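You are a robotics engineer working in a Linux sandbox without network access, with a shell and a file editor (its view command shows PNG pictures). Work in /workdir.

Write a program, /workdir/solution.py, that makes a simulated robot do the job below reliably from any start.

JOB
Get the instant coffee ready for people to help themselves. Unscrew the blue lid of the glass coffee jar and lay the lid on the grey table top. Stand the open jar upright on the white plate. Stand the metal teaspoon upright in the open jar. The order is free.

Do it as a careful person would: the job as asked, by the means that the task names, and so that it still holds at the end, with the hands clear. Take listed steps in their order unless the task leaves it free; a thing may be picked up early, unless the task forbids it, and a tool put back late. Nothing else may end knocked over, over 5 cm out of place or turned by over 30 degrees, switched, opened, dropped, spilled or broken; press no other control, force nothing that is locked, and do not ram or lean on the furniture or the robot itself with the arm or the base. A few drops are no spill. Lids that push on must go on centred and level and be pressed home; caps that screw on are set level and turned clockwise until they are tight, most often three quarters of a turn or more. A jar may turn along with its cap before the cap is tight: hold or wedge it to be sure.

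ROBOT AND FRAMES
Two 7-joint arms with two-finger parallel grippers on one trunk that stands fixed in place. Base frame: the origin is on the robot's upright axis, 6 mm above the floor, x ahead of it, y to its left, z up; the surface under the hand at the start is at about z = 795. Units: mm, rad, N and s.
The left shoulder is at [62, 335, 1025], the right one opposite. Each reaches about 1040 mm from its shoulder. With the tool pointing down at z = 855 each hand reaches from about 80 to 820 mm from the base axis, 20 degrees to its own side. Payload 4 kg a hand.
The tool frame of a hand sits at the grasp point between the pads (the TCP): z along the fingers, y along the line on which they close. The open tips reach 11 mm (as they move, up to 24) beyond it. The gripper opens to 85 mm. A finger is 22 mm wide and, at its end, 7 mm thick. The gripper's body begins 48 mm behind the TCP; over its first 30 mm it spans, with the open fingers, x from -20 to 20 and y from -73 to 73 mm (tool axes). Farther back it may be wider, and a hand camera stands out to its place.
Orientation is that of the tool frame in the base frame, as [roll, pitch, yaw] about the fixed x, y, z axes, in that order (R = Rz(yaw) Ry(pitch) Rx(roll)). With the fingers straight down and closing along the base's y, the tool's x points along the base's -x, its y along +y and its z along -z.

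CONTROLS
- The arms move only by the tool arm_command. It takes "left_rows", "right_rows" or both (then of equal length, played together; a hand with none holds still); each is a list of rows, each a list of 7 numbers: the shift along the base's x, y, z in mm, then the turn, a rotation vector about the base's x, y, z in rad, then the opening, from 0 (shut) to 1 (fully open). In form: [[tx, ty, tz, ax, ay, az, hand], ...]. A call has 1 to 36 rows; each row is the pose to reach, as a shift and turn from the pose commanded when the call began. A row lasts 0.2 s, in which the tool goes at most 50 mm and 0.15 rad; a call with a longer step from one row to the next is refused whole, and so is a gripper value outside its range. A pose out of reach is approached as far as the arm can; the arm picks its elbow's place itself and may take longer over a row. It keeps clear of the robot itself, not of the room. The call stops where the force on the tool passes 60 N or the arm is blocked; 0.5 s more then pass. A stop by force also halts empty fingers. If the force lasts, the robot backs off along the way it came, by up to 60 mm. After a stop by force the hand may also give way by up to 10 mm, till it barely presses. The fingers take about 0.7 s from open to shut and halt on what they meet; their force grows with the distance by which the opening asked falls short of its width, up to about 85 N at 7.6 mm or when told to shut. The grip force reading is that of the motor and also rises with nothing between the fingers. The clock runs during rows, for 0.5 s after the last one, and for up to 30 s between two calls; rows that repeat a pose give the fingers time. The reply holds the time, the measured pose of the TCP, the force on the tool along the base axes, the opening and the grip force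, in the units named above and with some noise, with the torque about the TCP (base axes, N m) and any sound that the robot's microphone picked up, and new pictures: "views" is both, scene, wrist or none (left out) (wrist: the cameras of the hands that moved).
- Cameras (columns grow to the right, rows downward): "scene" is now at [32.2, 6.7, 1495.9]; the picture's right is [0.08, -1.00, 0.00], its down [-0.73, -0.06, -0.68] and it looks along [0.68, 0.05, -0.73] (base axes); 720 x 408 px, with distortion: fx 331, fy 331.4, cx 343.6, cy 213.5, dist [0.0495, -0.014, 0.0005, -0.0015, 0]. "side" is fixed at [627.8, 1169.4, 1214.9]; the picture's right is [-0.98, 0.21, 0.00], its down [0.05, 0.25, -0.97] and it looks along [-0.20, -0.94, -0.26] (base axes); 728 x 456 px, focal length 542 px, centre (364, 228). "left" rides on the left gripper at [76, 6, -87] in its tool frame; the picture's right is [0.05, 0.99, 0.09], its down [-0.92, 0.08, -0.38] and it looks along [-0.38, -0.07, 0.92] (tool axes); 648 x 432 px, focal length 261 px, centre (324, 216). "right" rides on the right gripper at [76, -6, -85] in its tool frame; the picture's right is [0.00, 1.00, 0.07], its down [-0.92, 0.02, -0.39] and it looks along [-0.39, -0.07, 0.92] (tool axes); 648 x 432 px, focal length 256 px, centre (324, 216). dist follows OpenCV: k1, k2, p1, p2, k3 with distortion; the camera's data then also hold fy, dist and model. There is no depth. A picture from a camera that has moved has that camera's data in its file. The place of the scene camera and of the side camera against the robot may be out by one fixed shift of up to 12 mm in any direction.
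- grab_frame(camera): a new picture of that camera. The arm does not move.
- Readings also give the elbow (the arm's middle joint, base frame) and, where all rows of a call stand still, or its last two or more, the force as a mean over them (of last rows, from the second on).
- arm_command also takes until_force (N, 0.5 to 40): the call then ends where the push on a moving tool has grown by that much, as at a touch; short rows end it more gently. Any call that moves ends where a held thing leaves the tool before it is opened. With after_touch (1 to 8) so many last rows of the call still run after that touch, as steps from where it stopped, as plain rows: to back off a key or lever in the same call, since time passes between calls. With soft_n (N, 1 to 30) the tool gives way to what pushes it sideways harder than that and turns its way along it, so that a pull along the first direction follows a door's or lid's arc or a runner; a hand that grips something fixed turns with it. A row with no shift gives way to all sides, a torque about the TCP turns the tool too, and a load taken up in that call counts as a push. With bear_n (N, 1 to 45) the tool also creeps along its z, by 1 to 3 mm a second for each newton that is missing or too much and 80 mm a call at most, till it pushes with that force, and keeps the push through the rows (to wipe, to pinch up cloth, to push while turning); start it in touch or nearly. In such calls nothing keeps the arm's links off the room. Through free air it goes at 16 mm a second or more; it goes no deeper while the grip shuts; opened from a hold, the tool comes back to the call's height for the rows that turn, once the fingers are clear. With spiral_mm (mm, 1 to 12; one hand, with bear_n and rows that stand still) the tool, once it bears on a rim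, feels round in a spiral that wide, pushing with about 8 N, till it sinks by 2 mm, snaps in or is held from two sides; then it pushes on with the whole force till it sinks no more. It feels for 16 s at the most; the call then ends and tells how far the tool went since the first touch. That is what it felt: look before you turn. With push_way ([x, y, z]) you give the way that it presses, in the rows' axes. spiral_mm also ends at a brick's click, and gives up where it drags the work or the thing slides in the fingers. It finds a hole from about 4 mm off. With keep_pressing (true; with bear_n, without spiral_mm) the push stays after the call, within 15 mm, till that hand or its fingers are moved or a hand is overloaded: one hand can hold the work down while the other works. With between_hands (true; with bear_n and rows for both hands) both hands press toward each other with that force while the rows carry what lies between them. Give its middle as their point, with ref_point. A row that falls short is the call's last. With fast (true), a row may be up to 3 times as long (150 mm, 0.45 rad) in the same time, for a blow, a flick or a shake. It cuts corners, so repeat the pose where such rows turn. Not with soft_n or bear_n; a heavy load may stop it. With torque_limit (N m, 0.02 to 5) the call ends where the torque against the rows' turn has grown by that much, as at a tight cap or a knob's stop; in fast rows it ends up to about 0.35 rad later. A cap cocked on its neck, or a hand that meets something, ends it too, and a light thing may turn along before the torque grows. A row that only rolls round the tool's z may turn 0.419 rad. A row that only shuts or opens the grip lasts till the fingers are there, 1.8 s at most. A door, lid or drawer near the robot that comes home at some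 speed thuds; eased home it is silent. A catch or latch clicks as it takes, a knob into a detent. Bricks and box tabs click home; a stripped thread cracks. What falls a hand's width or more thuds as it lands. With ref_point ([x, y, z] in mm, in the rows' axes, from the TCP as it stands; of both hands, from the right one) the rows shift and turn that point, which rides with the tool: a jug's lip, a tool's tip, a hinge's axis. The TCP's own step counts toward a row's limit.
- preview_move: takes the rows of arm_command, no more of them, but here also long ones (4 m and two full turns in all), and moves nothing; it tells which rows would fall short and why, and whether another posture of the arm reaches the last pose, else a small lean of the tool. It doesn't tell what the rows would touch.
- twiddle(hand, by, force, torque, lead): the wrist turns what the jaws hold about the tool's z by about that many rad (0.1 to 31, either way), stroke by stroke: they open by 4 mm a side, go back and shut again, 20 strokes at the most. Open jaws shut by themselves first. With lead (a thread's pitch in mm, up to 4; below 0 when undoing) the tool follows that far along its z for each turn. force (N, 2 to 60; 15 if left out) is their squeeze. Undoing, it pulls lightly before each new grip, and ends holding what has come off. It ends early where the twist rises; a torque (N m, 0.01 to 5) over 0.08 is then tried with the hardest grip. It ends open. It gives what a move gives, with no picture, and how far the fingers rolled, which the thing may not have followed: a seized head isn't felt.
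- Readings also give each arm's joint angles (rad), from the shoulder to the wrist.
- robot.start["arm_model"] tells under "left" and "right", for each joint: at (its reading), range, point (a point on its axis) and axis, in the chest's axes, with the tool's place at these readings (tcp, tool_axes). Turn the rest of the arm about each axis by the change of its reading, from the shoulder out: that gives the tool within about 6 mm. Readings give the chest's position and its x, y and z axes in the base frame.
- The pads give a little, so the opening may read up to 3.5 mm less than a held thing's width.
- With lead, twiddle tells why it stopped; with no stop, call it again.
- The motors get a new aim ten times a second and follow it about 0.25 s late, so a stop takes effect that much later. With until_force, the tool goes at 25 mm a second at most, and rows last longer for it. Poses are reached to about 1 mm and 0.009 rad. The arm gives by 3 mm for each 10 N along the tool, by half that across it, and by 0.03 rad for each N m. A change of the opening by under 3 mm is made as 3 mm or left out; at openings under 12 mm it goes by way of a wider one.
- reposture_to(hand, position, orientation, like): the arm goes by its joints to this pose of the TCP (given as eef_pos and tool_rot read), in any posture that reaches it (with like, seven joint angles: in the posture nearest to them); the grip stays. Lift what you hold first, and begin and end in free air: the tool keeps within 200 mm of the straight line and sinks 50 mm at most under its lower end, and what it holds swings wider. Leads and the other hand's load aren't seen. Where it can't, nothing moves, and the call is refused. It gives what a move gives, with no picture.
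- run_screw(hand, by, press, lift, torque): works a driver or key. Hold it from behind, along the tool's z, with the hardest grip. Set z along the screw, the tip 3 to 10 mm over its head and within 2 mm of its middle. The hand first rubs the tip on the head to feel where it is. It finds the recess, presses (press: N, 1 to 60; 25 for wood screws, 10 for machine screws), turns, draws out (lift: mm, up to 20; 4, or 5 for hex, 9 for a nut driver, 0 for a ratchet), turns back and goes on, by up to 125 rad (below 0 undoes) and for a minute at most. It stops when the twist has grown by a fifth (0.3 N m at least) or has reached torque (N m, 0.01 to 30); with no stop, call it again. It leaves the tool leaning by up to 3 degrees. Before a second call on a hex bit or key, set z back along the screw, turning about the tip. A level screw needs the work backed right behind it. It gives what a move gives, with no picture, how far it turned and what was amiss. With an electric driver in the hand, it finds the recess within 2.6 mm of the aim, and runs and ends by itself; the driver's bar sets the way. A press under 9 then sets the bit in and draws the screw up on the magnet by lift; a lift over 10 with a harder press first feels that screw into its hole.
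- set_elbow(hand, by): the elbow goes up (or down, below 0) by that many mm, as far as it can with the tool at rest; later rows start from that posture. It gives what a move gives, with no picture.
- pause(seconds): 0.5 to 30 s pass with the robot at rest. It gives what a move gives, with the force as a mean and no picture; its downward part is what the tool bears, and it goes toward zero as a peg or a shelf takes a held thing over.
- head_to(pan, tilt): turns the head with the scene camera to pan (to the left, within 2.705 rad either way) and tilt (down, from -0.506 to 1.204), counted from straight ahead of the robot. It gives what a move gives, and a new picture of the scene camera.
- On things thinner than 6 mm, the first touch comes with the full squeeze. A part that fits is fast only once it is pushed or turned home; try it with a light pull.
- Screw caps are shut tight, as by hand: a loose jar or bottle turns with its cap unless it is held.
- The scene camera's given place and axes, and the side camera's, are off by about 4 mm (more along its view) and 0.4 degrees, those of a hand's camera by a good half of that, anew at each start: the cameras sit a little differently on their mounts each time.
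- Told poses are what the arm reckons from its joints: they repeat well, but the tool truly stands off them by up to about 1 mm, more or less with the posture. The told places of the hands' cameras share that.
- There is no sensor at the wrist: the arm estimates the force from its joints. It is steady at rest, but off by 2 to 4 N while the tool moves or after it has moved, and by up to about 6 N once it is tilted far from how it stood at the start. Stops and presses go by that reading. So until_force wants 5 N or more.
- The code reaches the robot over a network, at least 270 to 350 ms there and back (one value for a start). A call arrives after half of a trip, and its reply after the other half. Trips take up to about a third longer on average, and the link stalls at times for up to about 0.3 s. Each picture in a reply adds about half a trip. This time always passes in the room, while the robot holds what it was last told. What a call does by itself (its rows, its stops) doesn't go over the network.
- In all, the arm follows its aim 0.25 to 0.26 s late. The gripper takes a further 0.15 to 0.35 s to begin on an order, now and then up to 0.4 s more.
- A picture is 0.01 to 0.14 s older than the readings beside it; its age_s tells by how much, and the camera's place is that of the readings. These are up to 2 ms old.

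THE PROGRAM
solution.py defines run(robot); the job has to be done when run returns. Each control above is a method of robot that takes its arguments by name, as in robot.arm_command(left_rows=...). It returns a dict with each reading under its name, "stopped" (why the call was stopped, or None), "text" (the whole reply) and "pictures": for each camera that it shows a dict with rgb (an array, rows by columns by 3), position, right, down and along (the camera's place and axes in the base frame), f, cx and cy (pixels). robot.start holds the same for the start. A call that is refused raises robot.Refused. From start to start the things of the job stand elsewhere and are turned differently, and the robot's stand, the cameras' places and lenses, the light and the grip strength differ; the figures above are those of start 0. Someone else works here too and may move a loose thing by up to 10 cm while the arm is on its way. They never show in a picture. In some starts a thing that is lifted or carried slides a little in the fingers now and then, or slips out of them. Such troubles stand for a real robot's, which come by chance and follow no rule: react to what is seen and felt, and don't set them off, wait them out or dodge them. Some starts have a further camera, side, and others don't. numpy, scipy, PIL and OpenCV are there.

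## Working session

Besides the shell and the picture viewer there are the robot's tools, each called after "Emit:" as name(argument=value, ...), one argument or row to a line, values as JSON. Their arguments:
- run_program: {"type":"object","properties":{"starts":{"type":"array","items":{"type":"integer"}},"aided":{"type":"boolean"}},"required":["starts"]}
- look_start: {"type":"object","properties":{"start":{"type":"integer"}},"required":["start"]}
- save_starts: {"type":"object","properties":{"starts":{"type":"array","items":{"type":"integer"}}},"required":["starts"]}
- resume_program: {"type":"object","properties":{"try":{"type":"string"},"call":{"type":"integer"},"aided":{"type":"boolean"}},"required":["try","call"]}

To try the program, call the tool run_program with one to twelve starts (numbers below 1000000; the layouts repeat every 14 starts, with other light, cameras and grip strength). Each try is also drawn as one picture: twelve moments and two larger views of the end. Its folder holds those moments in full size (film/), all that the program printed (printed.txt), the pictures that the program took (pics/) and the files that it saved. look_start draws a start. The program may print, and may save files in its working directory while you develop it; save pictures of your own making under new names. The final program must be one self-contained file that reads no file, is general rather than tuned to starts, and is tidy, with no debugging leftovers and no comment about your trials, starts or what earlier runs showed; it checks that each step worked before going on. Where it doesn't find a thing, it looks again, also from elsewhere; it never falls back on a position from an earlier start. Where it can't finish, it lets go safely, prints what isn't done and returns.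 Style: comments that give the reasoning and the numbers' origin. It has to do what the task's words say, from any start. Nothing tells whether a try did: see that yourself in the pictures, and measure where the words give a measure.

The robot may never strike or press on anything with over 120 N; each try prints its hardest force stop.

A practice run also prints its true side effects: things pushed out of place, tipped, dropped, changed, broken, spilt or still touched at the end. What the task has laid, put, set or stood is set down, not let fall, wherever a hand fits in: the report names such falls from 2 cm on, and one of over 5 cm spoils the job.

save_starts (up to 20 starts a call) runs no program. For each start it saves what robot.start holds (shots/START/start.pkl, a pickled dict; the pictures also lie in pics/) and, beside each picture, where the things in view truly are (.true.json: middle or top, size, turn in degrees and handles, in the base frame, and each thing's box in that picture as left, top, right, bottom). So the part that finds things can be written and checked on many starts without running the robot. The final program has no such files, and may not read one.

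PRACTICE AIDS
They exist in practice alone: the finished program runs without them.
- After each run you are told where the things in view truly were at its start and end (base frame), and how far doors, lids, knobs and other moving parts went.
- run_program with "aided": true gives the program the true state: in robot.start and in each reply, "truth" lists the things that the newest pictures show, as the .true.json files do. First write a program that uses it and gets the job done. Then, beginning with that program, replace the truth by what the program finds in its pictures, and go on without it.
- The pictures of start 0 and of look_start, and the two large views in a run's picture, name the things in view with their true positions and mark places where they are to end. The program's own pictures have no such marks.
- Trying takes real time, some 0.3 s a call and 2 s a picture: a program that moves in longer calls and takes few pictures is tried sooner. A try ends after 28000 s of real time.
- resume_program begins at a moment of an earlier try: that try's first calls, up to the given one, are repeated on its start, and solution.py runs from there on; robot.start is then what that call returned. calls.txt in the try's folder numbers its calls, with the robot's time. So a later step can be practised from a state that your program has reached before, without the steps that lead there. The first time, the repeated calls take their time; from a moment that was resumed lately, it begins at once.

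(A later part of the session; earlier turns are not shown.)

```bash
cd /workdir && cat src/p3_motion.py
```

```text
# ---------------------------------------------------------------------------------------------
# Moving
# ---------------------------------------------------------------------------------------------

TOUCH_FORCE = 6  # just over the 2 to 4 N by which the force reading drifts in motion
SHAPES = {  # points on each thing, in its own frame
    "jar": rings([(JAR_RADIUS, z) for z in (0, 40, 80, 125)] + [(LID_RADIUS, LID_SEAT + LID_HEIGHT)]),
    "lid": rings([(LID_RADIUS, 0), (LID_RADIUS, LID_HEIGHT)]),
    "mug": np.vstack([rings([(MUG_RADIUS, 0), (MUG_RADIUS, MUG_HEIGHT)]),
                      grid([MUG_RADIUS + MUG_HANDLE], [-10, 10], [15, MUG_HEIGHT]).reshape(-1, 3)]),
    "spoon": np.array([(x - SPOON_LENGTH / 2, side * y, z) for x, y, z in SPOON_SHAPE for side in (-1, 1)]),
}
GRIP_WIDTHS = {"jar": (69, 83.5), "lid": (57, 70), "spoon": (1.2, 14)}  # readings that mean "held"


class Setback(Exception):
    """A step did not work out. The hands let go, and the table is surveyed anew."""


def between(start, end, count):
    """So many poses on the straight way from one pose to another, the last being the end."""
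    move, spin = end[:3, 3] - start[:3, 3], turn_between(start, end)
    return [shift(move * t) @ turn(spin * t, start[:3, 3]) @ start for t in np.arange(1, count + 1) / count]


class Rig:
    """The robot with its last readings, what its hands hold and what they must keep clear of."""

    def __init__(self, robot):
        self.robot, self.state = robot, robot.start
        self.arms = {hand: Arm(robot.start, hand) for hand in SIDE}
        self.asked = {hand: self.width(hand) for hand in SIDE}
        self.camera_error = {hand: np.zeros(3) for hand in SIDE}
        self.loads = {}  # hand: (name of the thing, its pose in the tool frame)
        # Upright cylinders as (name, foot, radius, height). Until the first survey the jar
        # could stand anywhere on a top whose height is known only roughly.
        self.obstacles = [("table", TABLE_GUESS * UP, np.inf, JAR_HEIGHT + 50)]

    def call(self, control, **arguments):
        self.state = getattr(self.robot, control)(**arguments)
        return self.state["stopped"]

    def tool(self, hand):
        pose = shift(self.state[hand + "_eef_pos"])
        pose[:3, :3] = Rotation.from_euler("xyz", self.state[hand + "_tool_rot"]).as_matrix()
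        return pose

    def angles(self, hand):
        return np.array(self.state[hand + "_joint angles"])

    def width(self, hand):
        return self.state[hand + "_grip_width"]

    def held(self, hand):
        """The pose of what the hand holds."""
        return self.tool(hand) @ self.loads[hand][1]

    def holder(self, name):
        """The hand that holds the thing, or None. The fingers' opening tells if it has slipped out."""
        for hand, (load, _) in list(self.loads.items()):
            if not GRIP_WIDTHS[load][0] < self.width(hand) < GRIP_WIDTHS[load][1]:
                del self.loads[hand]
        return next((hand for hand, (load, _) in self.loads.items() if load == name), None)

    def parts(self, hand, angles=None, opening=None, loaded=False):
        """The arm as clouds of points, by default as it stands and without its load."""
        on_tool = hand_parts(round(self.width(hand) if opening is None else opening))
        if loaded and hand in self.loads:
            on_tool = on_tool + [placed(self.loads[hand][1], SHAPES[self.loads[hand][0]])]
        return self.arms[hand].parts(self.angles(hand) if angles is None else angles, on_tool)

    def shoot(self, camera, arms_in_front=SIDE):
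        """A new picture, the parts of the robot that may show in it, and the tool that it rides on."""
        picture = self.robot.grab_frame(camera=camera)["pictures"][camera]
        screens = [part for hand in arms_in_front for part in self.parts(hand)
                   if np.linalg.norm(part.mean(0) - picture["position"]) > 40]  # not its own housing
        return picture, screens, self.tool(camera) if camera in SIDE else np.eye(4)

    def look(self, camera, shot=None):
        picture, screens, tool = shot or self.shoot(camera)
        return View(picture, screens, tool[:3, :3] @ self.camera_error.get(camera, np.zeros(3)))

    def gap(self, points, ignore=()):
        """The least distance from the points to an obstacle."""
        return min([np.maximum(apart(points, foot) - radius, points[..., 2] - foot[2] - height).min()
                    for name, foot, radius, height in self.obstacles if name not in ignore], default=np.inf)

    def arm_gap(self, hand, postures, opening=None):
        """The least distance from the arm in these postures to the other arm, loads included."""
        other = cKDTree(np.vstack(self.parts(OTHER[hand], loaded=True)))
        points = np.vstack([part for angles in postures for part in self.parts(hand, angles, opening, True)])
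        return other.query(points, distance_upper_bound=150)[0].min()

    def feasible(self, hand, poses, opening, margin, ignore=("table",), coming_from=None):
        """The arm's postures in the poses, if it reaches them all and keeps the margin; else None."""
        postures = self.arms[hand].follow(poses, coming_from)
        if postures and all(self.gap(np.vstack(self.parts(hand, one, opening)), ignore) > margin for one in postures):
            return postures
        return None

    def strain(self, hand, poses, coming_from=None):
        """How near the poses take the joints to the ends of their ranges; inf if out of reach."""
        arm = self.arms[hand]
        postures = arm.follow(poses, coming_from)
        if postures is None:
            return np.inf
        return np.mean(((2 * np.array(postures) - arm.low - arm.high) / (arm.high - arm.low)) ** 4)

    def outward(self, hand, point):
        return heading(bearing(point - self.arms[hand].shoulder))

    def leaning(self, hand, pose, most, pivot=None):
        """The pose, leant about the pivot toward the shoulder no more than its reach needs; or None."""
        pivot = pose[:3, 3] if pivot is None else pivot
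        axis = np.cross(self.outward(hand, pivot), UP)
        options = (turn(axis * lean, pivot) @ pose for lean in np.arange(0, most + 1e-6, 0.025))
        return next((option for option in options if self.arms[hand].solve(option, any_roll=True) is not None), None)

    def above(self, hand, pose, height):
        return None if pose is None else self.leaning(hand, shift(height * UP) @ pose, 0.5)

    def move(self, hand, poses, step=40.0, force=None):
        """Go through the poses in straight rows. With a force, tells whether a touch ended the move."""
        if any(pose is None for pose in poses):
            raise Setback("a move is out of reach")
        path = [self.tool(hand)]
        for pose in poses:
            rows = max(np.linalg.norm(pose[:3, 3] - path[-1][:3, 3]) / step,
                       np.linalg.norm(turn_between(path[-1], pose)) / 0.12, 1)
            path += between(path[-1], pose, int(np.ceil(rows)))
        for first in range(1, len(path), 36):
            start, opening = self.tool(hand), min(self.asked[hand] / FULL_OPENING, 1)
            rows = [np.r_[pose[:3, 3] - start[:3, 3], turn_between(start, pose), opening].tolist()
                    for pose in path[first:first + 36]]
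            stopped = self.call("arm_command", **{hand + "_rows": rows}, **({"until_force": force} if force else {}))
            if stopped and force and "force" in stopped:
                return True
            if stopped:
                raise Setback(stopped)
        if np.linalg.norm(self.tool(hand)[:3, 3] - path[-1][:3, 3]) > 8:
            raise Setback(f"the {hand} hand fell short of its aim")
        return False

    def feel(self, hand, way, force=TOUCH_FORCE):
        """Creep along a vector and tell whether the hand met something. At 2 mm a row, the stop's
        delay of 0.25 s adds under 10 N."""
        return self.move(hand, [shift(way) @ self.tool(hand)], 2.0, force)

    def grip(self, hand, opening):
        self.asked[hand] = opening
        self.call("arm_command", **{hand + "_rows": [[0.0] * 6 + [float(opening) / FULL_OPENING]] * 2})

    def take(self, hand, name, pose):
        """Shut the fingers on a thing at that pose, and check by their opening that they have it."""
        self.grip(hand, 0)
        if not GRIP_WIDTHS[name][0] < self.width(hand) < GRIP_WIDTHS[name][1]:
            raise Setback(f"the {hand} hand missed the {name}")
        self.loads[hand] = (name, np.linalg.inv(self.tool(hand)) @ pose)

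    def release(self, hand, opening=FULL_OPENING):
        self.grip(hand, opening)
        self.loads.pop(hand, None)

    def travel(self, hand, pose):
        """Go to a pose by the joints. Where something is in the way, the whole arm is raised about
        its shoulder at one end of the way or both, which is within reach from any posture."""
        arm, start = self.arms[hand], self.angles(hand)
        goal = None if pose is None else arm.solve(pose)
        if goal is None:
            raise Setback(f"the {hand} hand cannot reach its aim")
        if np.allclose(self.tool(hand)[:3], pose[:3], atol=(0.02, 0.02, 0.02, 2)) and start[5] * goal[5] > 0:
            return

        def steps(a, b):
            return np.linspace(a, b, 2 + int(np.abs((b - a) * (12, 12, 8, 10, 4, 6, 3)).max()))[1:]

        def slack(postures):
            """By how much the arm keeps over 35 mm from things and 50 mm from the other arm."""
            return min(min(self.gap(np.vstack(self.parts(hand, angles, loaded=True))) for angles in postures) - 35,
                       self.arm_gap(hand, postures) - 50)

        enough = min(0, slack([start, goal]) - 2)
        raised, best = -arm.signs * np.eye(7)[1], (-np.inf, None)
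        for first, last in sorted(itertools.product((0, 0.15, 0.35, 0.6), repeat=2), key=sum):
            route = [start] + [start + first * raised] * (first > 0) + [goal + last * raised] * (last > 0) + [goal]
            best = max(best, (slack(np.vstack([steps(*leg) for leg in zip(route, route[1:])])), route),
                       key=lambda option: option[0])
            if best[0] >= enough:
                break
        if best[0] < min(enough, -20):
            raise Setback(f"the {hand} arm has no clear way")
        for angles in best[1][1:]:
            aim = arm.chain(angles)[1]
            try:
                stopped = self.call("reposture_to", hand=hand, position=aim[:3, 3].tolist(), like=angles.tolist(),
                                    orientation=Rotation.from_matrix(aim[:3, :3]).as_euler("xyz").tolist())
                if stopped:
                    raise Setback(stopped)
            except self.robot.Refused:  # it wants more room between the hands than rows do
                self.move(hand, [arm.chain(step)[1] for step in steps(self.angles(hand), angles)])
```

```bash
cd /workdir && head -c 26000 src/p4_job.py
```

```text
# ---------------------------------------------------------------------------------------------
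# What is known of the table
# ---------------------------------------------------------------------------------------------

# Where the hands survey from, as (x, |y|, forward tilt), 400 mm over the top. Even with the narrowest
# lens, each place on the table then shows in two to six pictures. The last is also where they rest.
STANDS = ((330, 170, 0.35), (520, 150, 0.6), (700, 260, 0.65), (490, 450, 0.5))
# Offsets (x, |y|) of the stands for looking again, when something was not found.
ELSEWHERE = ((0, 0), (-30, 110), (35, 30), (-50, 60))


def stand_pose(hand, stand, offset=(0, 0)):
    x, y, tilt = stand
    position = (x + offset[0], SIDE[hand] * (y + offset[1]), TABLE_GUESS + 400)
    return make_pose(position, (np.sin(tilt), 0, -np.cos(tilt)), heading(0))


def from_line(points, start, end):
    """Distance, as seen from above, of points from the stretch between two places."""
    way = (end - start)[:2]
    share = np.clip((points - start)[..., :2] @ way / max(way @ way, 1), 0, 1)
    return apart(points, start[:2] + share[..., None] * way)


def cheapest(costs):
    """Up to 60 points of AREA, 15 mm apart at least, by rising cost."""
    for _ in range(60):
        if np.isfinite(costs.min()):
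            spot = AREA.reshape(-1, 3)[np.argmin(costs)]
            costs[apart(AREA, spot) < 15] = np.inf
            yield spot


class Scene:
    """Feet of the round things, poses of mug and spoon (None if not found), and maps over AREA."""

    def __init__(self, rig):
        self.rig = rig
        self.table = self.plate = self.jar = self.lid = self.mug = self.spoon = None
        self.inside = None  # distance inside the table's outline
        self.ground = None  # AREA at the height of the table or, where that stands, half that of the plate
        self.room = None  # radius of bare top round each cell
        self.ever_room = 0.0  # the same, at its largest so far: it tells what the lid now covers
        self.not_bare = []  # places that looked bare but did not feel so
        self.spoons = []  # all that looks like the spoon from afar, the likeliest first
        self.jar_unseen = None  # where a close look last failed to make out the jar
        self.misses = 0
        self.begun = self.lid_laid = self.spoon_in_jar = False

    def survey(self, spoon_wanted):
        rig, shots = self.rig, []
        for stand in STANDS:
            for hand in SIDE:
                rig.travel(hand, stand_pose(hand, stand, ELSEWHERE[self.misses % len(ELSEWHERE)]))
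            shots += [(hand, rig.shoot(hand)) for hand in SIDE]
        if self.table is None:
            for hand in SIDE:
                rig.camera_error[hand] = camera_error([(shot[0], shot[2]) for name, shot in shots if name == hand])
        views = [rig.look(hand, shot) for hand, shot in shots]
        # The head's camera is too far out to measure by, but its angle helps to rule things out.
        self.read(views, rig.look("scene"), spoon_wanted)
        if any(thing is None for thing in [self.plate, self.jar, self.lid] + [self.spoon] * spoon_wanted):
            self.misses += 1
        self.publish()

    def read(self, views, head_view, spoon_wanted):
        if self.table is None or self.misses and not self.begun:
            self.table = table_height(views, TABLE_GUESS)
            self.inside = find_table_top(views, head_view, self.table, STANDS[-1][0] * heading(0))
        where, all_views = self.inside > 10, views + [head_view]

        self.plate = find_plate(views, where, self.table)
        on_plate = np.zeros_like(where) if self.plate is None else apart(AREA, self.plate) < PLATE_RADIUS
        self.ground = AREA + (self.table + PLATE_HEIGHT / 2 * on_plate[..., None]) * UP
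        self.mug = find_mug(all_views, where, self.table)
        self.lid = find_lid(views, where, self.table + np.array([0, PLATE_HEIGHT, LID_SEAT]))

        def foot_under(point):
            return np.append(point[:2], self.table + PLATE_FLOOR * on_plate[cell_of(point)])

        if self.lid is not None and self.lid[2] > self.table + LID_SEAT / 2:
            jar = self.lid
        else:
            if self.lid is not None:  # from above, it is a dark disc like the jar
                where = where & (apart(AREA, self.lid) > 2 * LID_RADIUS)
            jar = find_jar(all_views, where, self.table)
            if jar is None:
                jar = find_clear_jar(all_views, where, self.table + PLATE_FLOOR)
            else:
                jar, _ = fit_outline(views, "coffee_or_label", JAR_PROFILE, foot_under(jar), FOOT_SEARCH[1:])
        self.jar = None if jar is None else foot_under(jar)

        tall = [SHAPES[name] + foot for name, foot in (("jar", self.jar), ("lid", self.lid)) if foot is not None]
        tall += [] if self.mug is None else [placed(self.mug, SHAPES["mug"])]
        for view in views:
            view.hide(tall)
        self.room = plain_room(flat_edges(views, self.table), self.inside > 0)
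        if self.plate is not None:
            self.room = np.minimum(self.room, apart(AREA, self.plate) - PLATE_RADIUS)
        self.ever_room = np.maximum(self.ever_room, self.room)

        spoons = find_spoons(views, self.inside > 10, self.ground) if spoon_wanted else []
        self.spoons = [pose for pose, score in spoons[:3] if score > 0.02]
        self.spoon = self.spoons[0] if self.spoons else None

    def publish(self):
        """Tell the rig what stands in its way. The mug gets 8 mm extra, since it is never seen closely."""
        obstacles = [("table", self.table * UP, np.inf, 0), ("trunk and head", np.zeros(3), 130, np.inf),
                     ("plate", self.plate, PLATE_RADIUS, PLATE_HEIGHT),
                     ("jar", self.jar, JAR_RADIUS, LID_SEAT + LID_HEIGHT),
                     ("lid", None if self.jar_shut() else self.lid, LID_RADIUS, LID_HEIGHT)]
        if self.mug is not None:
            handle = placed(self.mug, (MUG_RADIUS + MUG_HANDLE / 2, 0, 0))
            obstacles += [("mug", self.mug[:3, 3], MUG_RADIUS + 8, MUG_HEIGHT),
                          ("mug", handle, MUG_HANDLE / 2 + 8, MUG_HEIGHT - 10)]
        self.rig.obstacles = [one for one in obstacles if one[1] is not None and not self.rig.holder(one[0])]

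    def put_jar(self, foot):
        if self.jar_shut():
            self.lid = self.lid + foot - self.jar
        self.jar = foot
        self.publish()

    def jar_shut(self):
        return self.jar is not None and self.lid is not None and apart(self.lid, self.jar) < JAR_RADIUS

    def jar_on_plate(self, within=PLATE_RADIUS):
        return self.jar is not None and self.plate is not None and apart(self.jar, self.plate) < within

    def lid_on_table(self):
        """A lid that has only fallen there has not been laid down."""
        return (self.lid_laid and self.lid is not None and self.lid[2] < self.table + 12
                and self.ever_room[cell_of(self.lid)] > LID_RADIUS - 8)

    def from_spoon(self, points):
        if self.spoon is None:
            return np.inf
        return from_line(points, *placed(self.spoon, [(-SPOON_LENGTH / 2, 0, 0), (SPOON_LENGTH / 2, 0, 0)]))


# ---------------------------------------------------------------------------------------------
# The lid
# ---------------------------------------------------------------------------------------------

def lid_grips(rig, hand, lid):
    """Top grips on the lid, those with the camera outward first. The tips end 7 mm over its edge."""
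    outward = bearing(rig.outward(hand, lid))
    return [make_pose(lid + (7 + tip_reach(2 * LID_RADIUS)) * UP, -UP, heading(outward + yaw))
            for yaw in sorted(np.arange(-2, 2.1, 0.4), key=abs)]


def lid_reach(rig, hand, lid, opening):
    """A pose over a lid on the table and one that grips it, or None. Leant by 0.2 rad at most, the
    lid's middle has 6 mm to settle."""
    for grip in sorted(lid_grips(rig, hand, lid), key=lambda grip: np.linalg.norm(turn_between(rig.tool(hand), grip))):
        grip = rig.leaning(hand, grip, 0.2, lid)
        poses = [rig.above(hand, grip, 60), grip]
        postures = rig.feasible(hand, poses, opening, 8, ("table", "lid"))
        if postures and rig.arm_gap(hand, postures, opening) > 35:
            return poses
    return None


def lid_spot_costs(rig, scene, hand, jar):
    """Over AREA: how bad a place each cell is for the lid, while the jar stands at the given foot."""
    room = np.minimum(scene.room, apart(AREA, jar) - 2 * JAR_RADIUS)
    reach = apart(AREA, rig.arms[hand].shoulder)
    off_way = from_line(AREA, jar, scene.plate)
    costs = (10 * np.maximum(0, LID_RADIUS + 20 - room)  # well clear of sheets and the table's edge
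             + 2 * np.maximum(0, reach - 700)  # beyond that the hand has to lean
             + 4 * np.maximum(0, 100 - scene.from_spoon(AREA))  # fingers need room beside the spoon
             + np.maximum(0, 90 - off_way)  # the jar should not pass over it
             + 0.3 * apart(AREA, jar) + np.maximum(0, 100 - scene.inside)  # a short way, and far from the floor
             + 0.5 * from_line(AREA, scene.jar, scene.plate))  # far off, a blank pad can pass for table
    return np.where((room > LID_RADIUS + 2) & (reach < 775), costs, np.inf)


def lay_lid(rig, scene):
    hand = rig.holder("lid")
    costs = lid_spot_costs(rig, scene, hand, scene.jar)
    for place in scene.not_bare:
        costs[apart(AREA, place) < 150] = np.inf
    for spot in cheapest(costs):
        spot = spot + scene.table * UP
        poses = lid_reach(rig, hand, spot, FULL_OPENING)
        if poses is None:
            continue
        # Across at about the height that it has, and then straight down.
        height = np.clip(rig.held(hand)[2, 3] - scene.table + 10, 60, JAR_HEIGHT + 50)
        rig.travel(hand, rig.above(hand, poses[1], height))
        rig.move(hand, [rig.above(hand, poses[1], level) for level in np.linspace(height, 45, 4)[1:]], 30.0)
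        touched = rig.move(hand, [poses[1], shift(-10 * UP) @ poses[1]], 2.0, TOUCH_FORCE)
        if touched and rig.tool(hand)[2, 3] < poses[1][2, 3] + 18:  # a slide in the fingers may explain 18
            rig.release(hand)
            scene.lid, scene.lid_laid = spot, True
            scene.publish()
            rig.move(hand, poses[:1])
            return
        scene.not_bare.append(spot)
        costs[apart(AREA, spot) < 150] = np.inf
        rig.move(hand, poses[:1])
    raise Setback("no bare table top for the lid is within reach")


def move_lid(rig, scene):
    """Lay the lid on bare table top, from the hand or from where it has come to lie."""
    if not rig.holder("lid"):
        hand = min(SIDE, key=lambda hand: apart(scene.lid, rig.arms[hand].shoulder))

        def plan():
            return lid_reach(rig, hand, scene.lid, FULL_OPENING)

        def see():
            return find_lid([rig.look(hand)], around(scene.lid), [scene.lid[2]])

        poses = close_in(rig, scene, hand, "lid", plan, see)
        if rig.move(hand, poses, 5.0, TOUCH_FORCE):
            raise Setback("the fingers met something beside the lid")
        rig.take(hand, "lid", shift(scene.lid))
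        scene.publish()
        rig.move(hand, poses[:1])
    lay_lid(rig, scene)


def unscrew(rig, scene, hand):
    """Take the lid off the jar, which stands on its foot in the other hand's grip."""
    def plan():
        for grip in lid_grips(rig, hand, scene.lid):
            poses = [rig.above(hand, grip, 70), rig.above(hand, grip, 30), rig.leaning(hand, grip, 0.03)]
            if rig.feasible(hand, poses, FULL_OPENING, 8):
                return poses
        return None

    def see():
        view = rig.look(hand, rig.shoot(hand, [hand]))  # the other hand is behind the lid
        return find_lid([view], apart(AREA, scene.lid) < 30, [scene.lid[2]])

    poses = close_in(rig, scene, hand, "lid", plan, see)
    rig.move(hand, poses[1:2])
    if rig.move(hand, poses[2:], 5.0, TOUCH_FORCE):
        raise Setback("the fingers met the lid's top")
    for _ in range(3):
        # The thread takes about one turn. The torque lets a tight lid be tried with the hardest grip.
        rig.call("twiddle", hand=hand, by=-9, force=40, torque=3, lead=-3)
        seat = rig.tool(hand)
        rig.take(hand, "lid", shift(scene.lid + seat[:3, 3] - poses[2][:3, 3]))
        # A lid that is still on its thread holds the hand back within a few mm.
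        if not rig.move(hand, [rig.above(hand, seat, 20)], 3.0, 2 * TOUCH_FORCE):
            rig.move(hand, [rig.above(hand, seat, 45)])
            if not rig.holder("lid"):
                raise Setback("the lid has slipped out")
            scene.lid = None
            return
        rig.move(hand, [seat])
        rig.release(hand, 2 * LID_RADIUS + 9)
    raise Setback("the lid does not come off")


def close_in(rig, scene, hand, name, plan, see):
    """Go to the first of the planned poses and look at the thing from there, until it is where the
    plan took it to be. Gives the poses planned for where it was seen last."""
    settled = False
    for _ in range(5):
        poses = plan()
        if poses is None:
            raise Setback(f"the {hand} hand cannot get at the {name}")
        if settled:
            return poses
        rig.travel(hand, poses[0])
        seen = see()
        if seen is None:
            raise Setback(f"the {name} is not where it was")
        settled = np.linalg.norm(seen - getattr(scene, name)) < 12
        setattr(scene, name, seen)
        note("close_in", name, scene)
        scene.publish()
    raise Setback(f"the {name} does not stay in its place")


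# ---------------------------------------------------------------------------------------------
# The jar
# ---------------------------------------------------------------------------------------------

# Pitched down by 10 degrees, the hand's plug stays 24 mm over the table, above the plate's rim,
# and its camera stays out of the circle of the fingers that turn the lid.
SIDE_PITCH = np.radians(10)
CARRY_HEIGHT = 38  # clears the plate's rim and the pad of paper, with a margin for sliding
LIFTING_REACH = 870  # from about 920 mm out, the shoulder's motor cannot raise the jar


def side_grip(foot, azimuth):
    way = heading(azimuth) * np.cos(SIDE_PITCH) - UP * np.sin(SIDE_PITCH)
    return make_pose(foot + WAIST_HEIGHT * UP - 4 * way, way, UP)


def backed(pose, distance):
    return pose @ shift((0, 0, -distance))


def carry_path(rig, hand, angles, grip, start, goal):
    """Poses that carry the jar upright from one foot to another, the last with it set down, and the
    arm's posture there; or None. The jar turns about its own axis as suits the arm, and there is
    room to draw the hand back."""
    if apart([start, goal], rig.arms[hand].shoulder).max() > LIFTING_REACH:
        return None
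    for lift in (CARRY_HEIGHT * UP, (CARRY_HEIGHT + MUG_HEIGHT) * UP):
        if rig.gap(SHAPES["jar"] + np.linspace(start, goal, 30)[:, None] + lift, ("jar",)) < 8:
            continue
        paths = []
        for spin in np.arange(-2.4, 2.5, 0.15):
            end = shift(goal) @ turn(spin * UP)
            jars = [shift(start + lift)] + between(shift(start + lift), shift(lift) @ end, 8) + [end]
            path = [jar @ shift(-start) @ grip for jar in jars]
            paths.append(path + [backed(path[-1], 90)])
        for path in sorted(paths, key=lambda path: rig.strain(hand, path, angles)):
            postures = rig.feasible(hand, path, FULL_OPENING, 6, ("table", "jar"), angles)
            if postures:
                return path[:-1], postures[-2]
    return None


def opening_places(rig, scene, goal):
    """Pairs of a holding hand and a foot where the other hand can unscrew from straight above,
    the best first: with little carrying, above all of the open jar, and a good spot for the lid."""
    options = []
    for top in SIDE:
        def suits(foot):
            grip = lid_grips(rig, top, foot + LID_SEAT * UP)[0]
            spare = shift(20 * UP + 15 * rig.outward(top, foot)) @ grip
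            return rig.feasible(top, [grip, spare], FULL_OPENING, 30, ("jar",))

        def carrying(foot):
            return sum(weight * leg + 200 * (leg > 0)
                       for weight, leg in ((1, apart(foot, scene.jar)), (2, apart(foot, goal))))

        free = (foot for foot in sorted(free_feet(rig, scene), key=carrying)
                if apart(foot, rig.arms[top].shoulder) < 690 and suits(foot))
        for foot in [foot for foot in (scene.jar, goal) if suits(foot)] + list(itertools.islice(free, 0, 60, 15)):
            cost = carrying(foot) + min(2000, lid_spot_costs(rig, scene, top, foot).min())
            options.append((cost, OTHER[top], foot))
    return [option[1:] for option in sorted(options, key=lambda option: option[0])]


def free_feet(rig, scene):
    """Places, 20 mm apart, where the jar can stand for a while and either hand can lift it."""
    feet = AREA[::10, ::10] + scene.table * UP
    free = (scene.inside[::10, ::10] > 70) & (scene.from_spoon(feet) > JAR_RADIUS + 35)
    for arm in rig.arms.values():
        free &= apart(feet, arm.shoulder) < LIFTING_REACH - 30
    return [foot for foot in feet[free] if rig.gap(SHAPES["jar"] + foot, ("table", "jar")) > 30]


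def jar_routes(rig, scene):
    """A hand and the feet at which it sets the jar down in turn, the best first. A shut jar is opened
    at the first foot. Where no hand can go all the way, the other one goes on in the next round."""
    goal = scene.jar if scene.jar_on_plate(WELL_PLAY) else scene.plate + PLATE_FLOOR * UP
    if scene.jar_shut():
        places = opening_places(rig, scene, goal)
        yield from ((hand, [foot, goal]) for hand, foot in places)
        yield from ((hand, [foot]) for hand, foot in places)
    else:
        near, far = sorted(SIDE, key=lambda hand: apart(goal, rig.arms[hand].shoulder))
        yield from ((near, [goal]), (far, [goal]))
        feet = sorted(free_feet(rig, scene), key=lambda foot: apart(foot, scene.jar) + 1.2 * apart(foot, goal))
        yield from ((far, [foot]) for foot in feet[:100:10] if apart(foot, scene.jar) > JAR_RADIUS)


def plan_jar(rig, scene):
    """The holding hand, the side from which it comes, and its route."""
    for hand, route in jar_routes(rig, scene):
        ahead = bearing(rig.outward(hand, scene.jar))

        def awkwardness(swing):  # an arm that comes round from its own side leaves the other one more room
            return rig.strain(hand, jar_approach(scene.jar, ahead + swing)) + 0.1 * (swing * SIDE[hand] > 0)

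        for azimuth in ahead + np.array(sorted(np.arange(-2, 2, 0.1), key=awkwardness)):
            path = jar_approach(scene.jar, azimuth)
            postures = rig.feasible(hand, path, FULL_OPENING, 6, ("table", "jar"))
            leg = postures and (path, postures[-1])
            for start, goal in zip([scene.jar] + route, route):
                if leg and apart(start, goal) > 0:
                    leg = carry_path(rig, hand, leg[1], leg[0][-1], start, goal)
            if leg:
                return hand, azimuth, route
    raise Setback("no hand can take the jar to the plate")


def jar_approach(foot, azimuth):
    """From 130 mm the whole jar and its surroundings are in view; at 65 mm the tips are about to pass it."""
    return [backed(side_grip(foot, azimuth), distance) for distance in (130, 65, 0)]


def sight_jar(rig, scene, hand):
    """Correct the jar's place by a close look.

    Loose coffee does not show in one picture. So where such a look has failed and the next survey
    has found the jar in the same place again, the survey holds.
    """
    seen = find_jar([rig.look(hand)], around(scene.jar), scene.jar[2])
    if seen is not None and apart(seen, scene.jar) < 15:
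        scene.put_jar(seen)
        note("close_in", "jar", scene)
    elif scene.jar_unseen is None or apart(scene.jar_unseen, scene.jar) > 10:
        scene.jar_unseen = scene.jar
        raise Setback("the jar is not where it was")


def take_jar(rig, scene, hand, azimuth):
    rig.travel(hand, jar_approach(scene.jar, azimuth)[0])
    for stage in (0, 1):
        sight_jar(rig, scene, hand)
        if rig.move(hand, jar_approach(scene.jar, azimuth)[stage:stage + 2], 10.0, TOUCH_FORCE):
            raise Setback("the hand met something on its way round the jar")
    rig.take(hand, "jar", shift(scene.jar))
    scene.publish()


def watch(rig, hand, point, side, slopes, distances, see):
    """Look down at a point with a free hand, from about that side, and from up to three places."""
    poses = []
    for slope, distance, aside in itertools.product(slopes, distances, (0, -0.45, 0.45, -0.9, 0.9)):
        back = heading(side + SIDE[hand] * aside) * np.cos(slope) + UP * np.sin(slope)
        poses.append(make_pose(point + distance * back, -back, UP))
    clear = (pose for pose in poses if rig.feasible(hand, [pose], FULL_OPENING, 70, ())
             and rig.arm_gap(hand, [rig.arms[hand].solve(pose)]) > 80)
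    for pose in itertools.islice(clear, 3):
        rig.travel(hand, pose)
        seen = see(rig.look(hand))
        if seen is not None:
            return seen
    return None


def carry_jar(rig, scene, hand, goal):
    """Carry the jar to over a foot, and tell whether that could be done in the present grip."""
    below = rig.held(hand)[:3, 3].copy()
    drop, below[2] = below[2] - scene.jar[2], scene.jar[2]
    leg = carry_path(rig, hand, rig.angles(hand), shift(-drop * UP) @ rig.tool(hand), below, goal)
    if leg:
        rig.travel(OTHER[hand], stand_pose(OTHER[hand], STANDS[-1]))
        rig.move(hand, leg[0][:1], 12.0)
        rig.move(hand, leg[0][1:-1], 20.0)  # at 100 mm/s a jar that slips out stays on its foot
    return bool(leg)


def set_jar_down(rig, scene, hand, level):
    foot = rig.held(hand)[:3, 3]
    if not rig.holder("jar") or not rig.feel(hand, (level - 12 - foot[2]) * UP):
        raise Setback("the jar has found nothing to stand on")
    scene.put_jar(np.append(foot[:2], level))
    rig.loads[hand] = ("jar", np.linalg.inv(rig.tool(hand)) @ shift(scene.jar))  # it may have slid in the grip


def jar_to_plate(rig, scene, hand):
    """The plate may be moved while the jar is on its way, so it is looked at once the jar is over it."""
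    def see(view):
        return find_plate([view], around(scene.plate), scene.table)

    other = OTHER[hand]
    for _ in range(4):
        if not carry_jar(rig, scene, hand, scene.plate + PLATE_FLOOR * UP):
            break
        side = bearing(-rig.outward(other, scene.plate)) - SIDE[other] * 0.5
        seen = watch(rig, other, scene.plate, side, (1.2, 0.95, 0.75, 0.6), (350, 450), see)
        if seen is None:
            break
        scene.plate = seen
        note("close_in", "plate", scene)
        scene.publish()
        if apart(rig.held(hand)[:3, 3], scene.plate) < 10:
            set_jar_down(rig, scene, hand, scene.table + PLATE_FLOOR)
            return
    # Here the jar may hang over the plate's rim, so it goes back to near where it came from.
    for foot in sorted(free_feet(rig, scene), key=lambda foot: apart(foot, scene.jar))[:100:10]:
        if carry_jar(rig, scene, hand, foot):
            break
    raise Setback("the plate is not where the jar can be taken")


def serve_jar(rig, scene):
    """Open the jar if it is shut, and stand it on the plate."""
    hand, azimuth, route = plan_jar(rig, scene)
    note("plan_jar", hand, azimuth, route)
    legs = [(foot, apart(foot, before) > 0) for before, foot in zip([scene.jar] + route, route)]
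    take_jar(rig, scene, hand, azimuth)
    scene.begun = True
    for foot, carried in legs:
        if carried and apart(foot, scene.plate) < PLATE_WELL:
            jar_to_plate(rig, scene, hand)
        elif carried:
            if not carry_jar(rig, scene, hand, foot):
                raise Setback("the jar cannot be carried on in this grip")
            set_jar_down(rig, scene, hand, scene.table)
        if scene.jar_shut():
            unscrew(rig, scene, OTHER[hand])
            lay_lid(rig, scene)
    rig.release(hand)
    scene.publish()
    rig.move(hand, [backed(rig.tool(hand), 90)], 15.0)


# ---------------------------------------------------------------------------------------------
# The spoon
# ---------------------------------------------------------------------------------------------

PINCHES = (62, 76)  # that far from its end, the handle arches high enough to pinch its edges
PINCH_OPENING = 22
BITE = 26  # how much of the handle the second hand takes; this leaves 25 mm between the hands
BITE_OPENING = 40


def handle_grip(angle, facing):
    """In the spoon's frame: the grip on the handle's flat faces, fingers along it or at that angle."""
    tips = make_pose((BITE - SPOON_LENGTH / 2, 0, 3), heading(0), facing * heading(np.pi / 2))
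    return backed(tips @ turn((0, angle, 0), (0, 0, -BITE / 2)), tip_reach(0))


def insertion(rig, hand, jar, spoon_in_tool):
    """Poses that lead the spoon from over the mouth down to 9 mm over the jar's floor; or None.

    Where the reach asks for it, the spoon leans about the mouth's middle, less and less as the
    bowl goes deeper: it has 20 mm to the wall. The last pose draws the open fingers out again.
    """
    mouth, poses = jar + JAR_HEIGHT * UP, []
    # Deeper than this, the links behind the fingers would meet the rim; sooner if they stand askew.
    bottom = JAR_HEIGHT - JAR_FLOOR - 9 - 25 * abs(spoon_in_tool[0, 0])
    for depth in (-30, 30, 70, 110, bottom - 20):
        middle = 7 if depth < 50 else 3  # over the spoon's underside: first of the bowl, then of the fingers
        tip = make_pose(placed(spoon_in_tool, (SPOON_LENGTH / 2, 0, middle)), spoon_in_tool[:3, 0], heading(0))
        upright = make_pose(mouth - depth * UP, -UP, rig.outward(hand, mouth)) @ np.linalg.inv(tip)
        poses.append(rig.leaning(hand, upright, min(0.55, 20 / max(de
```

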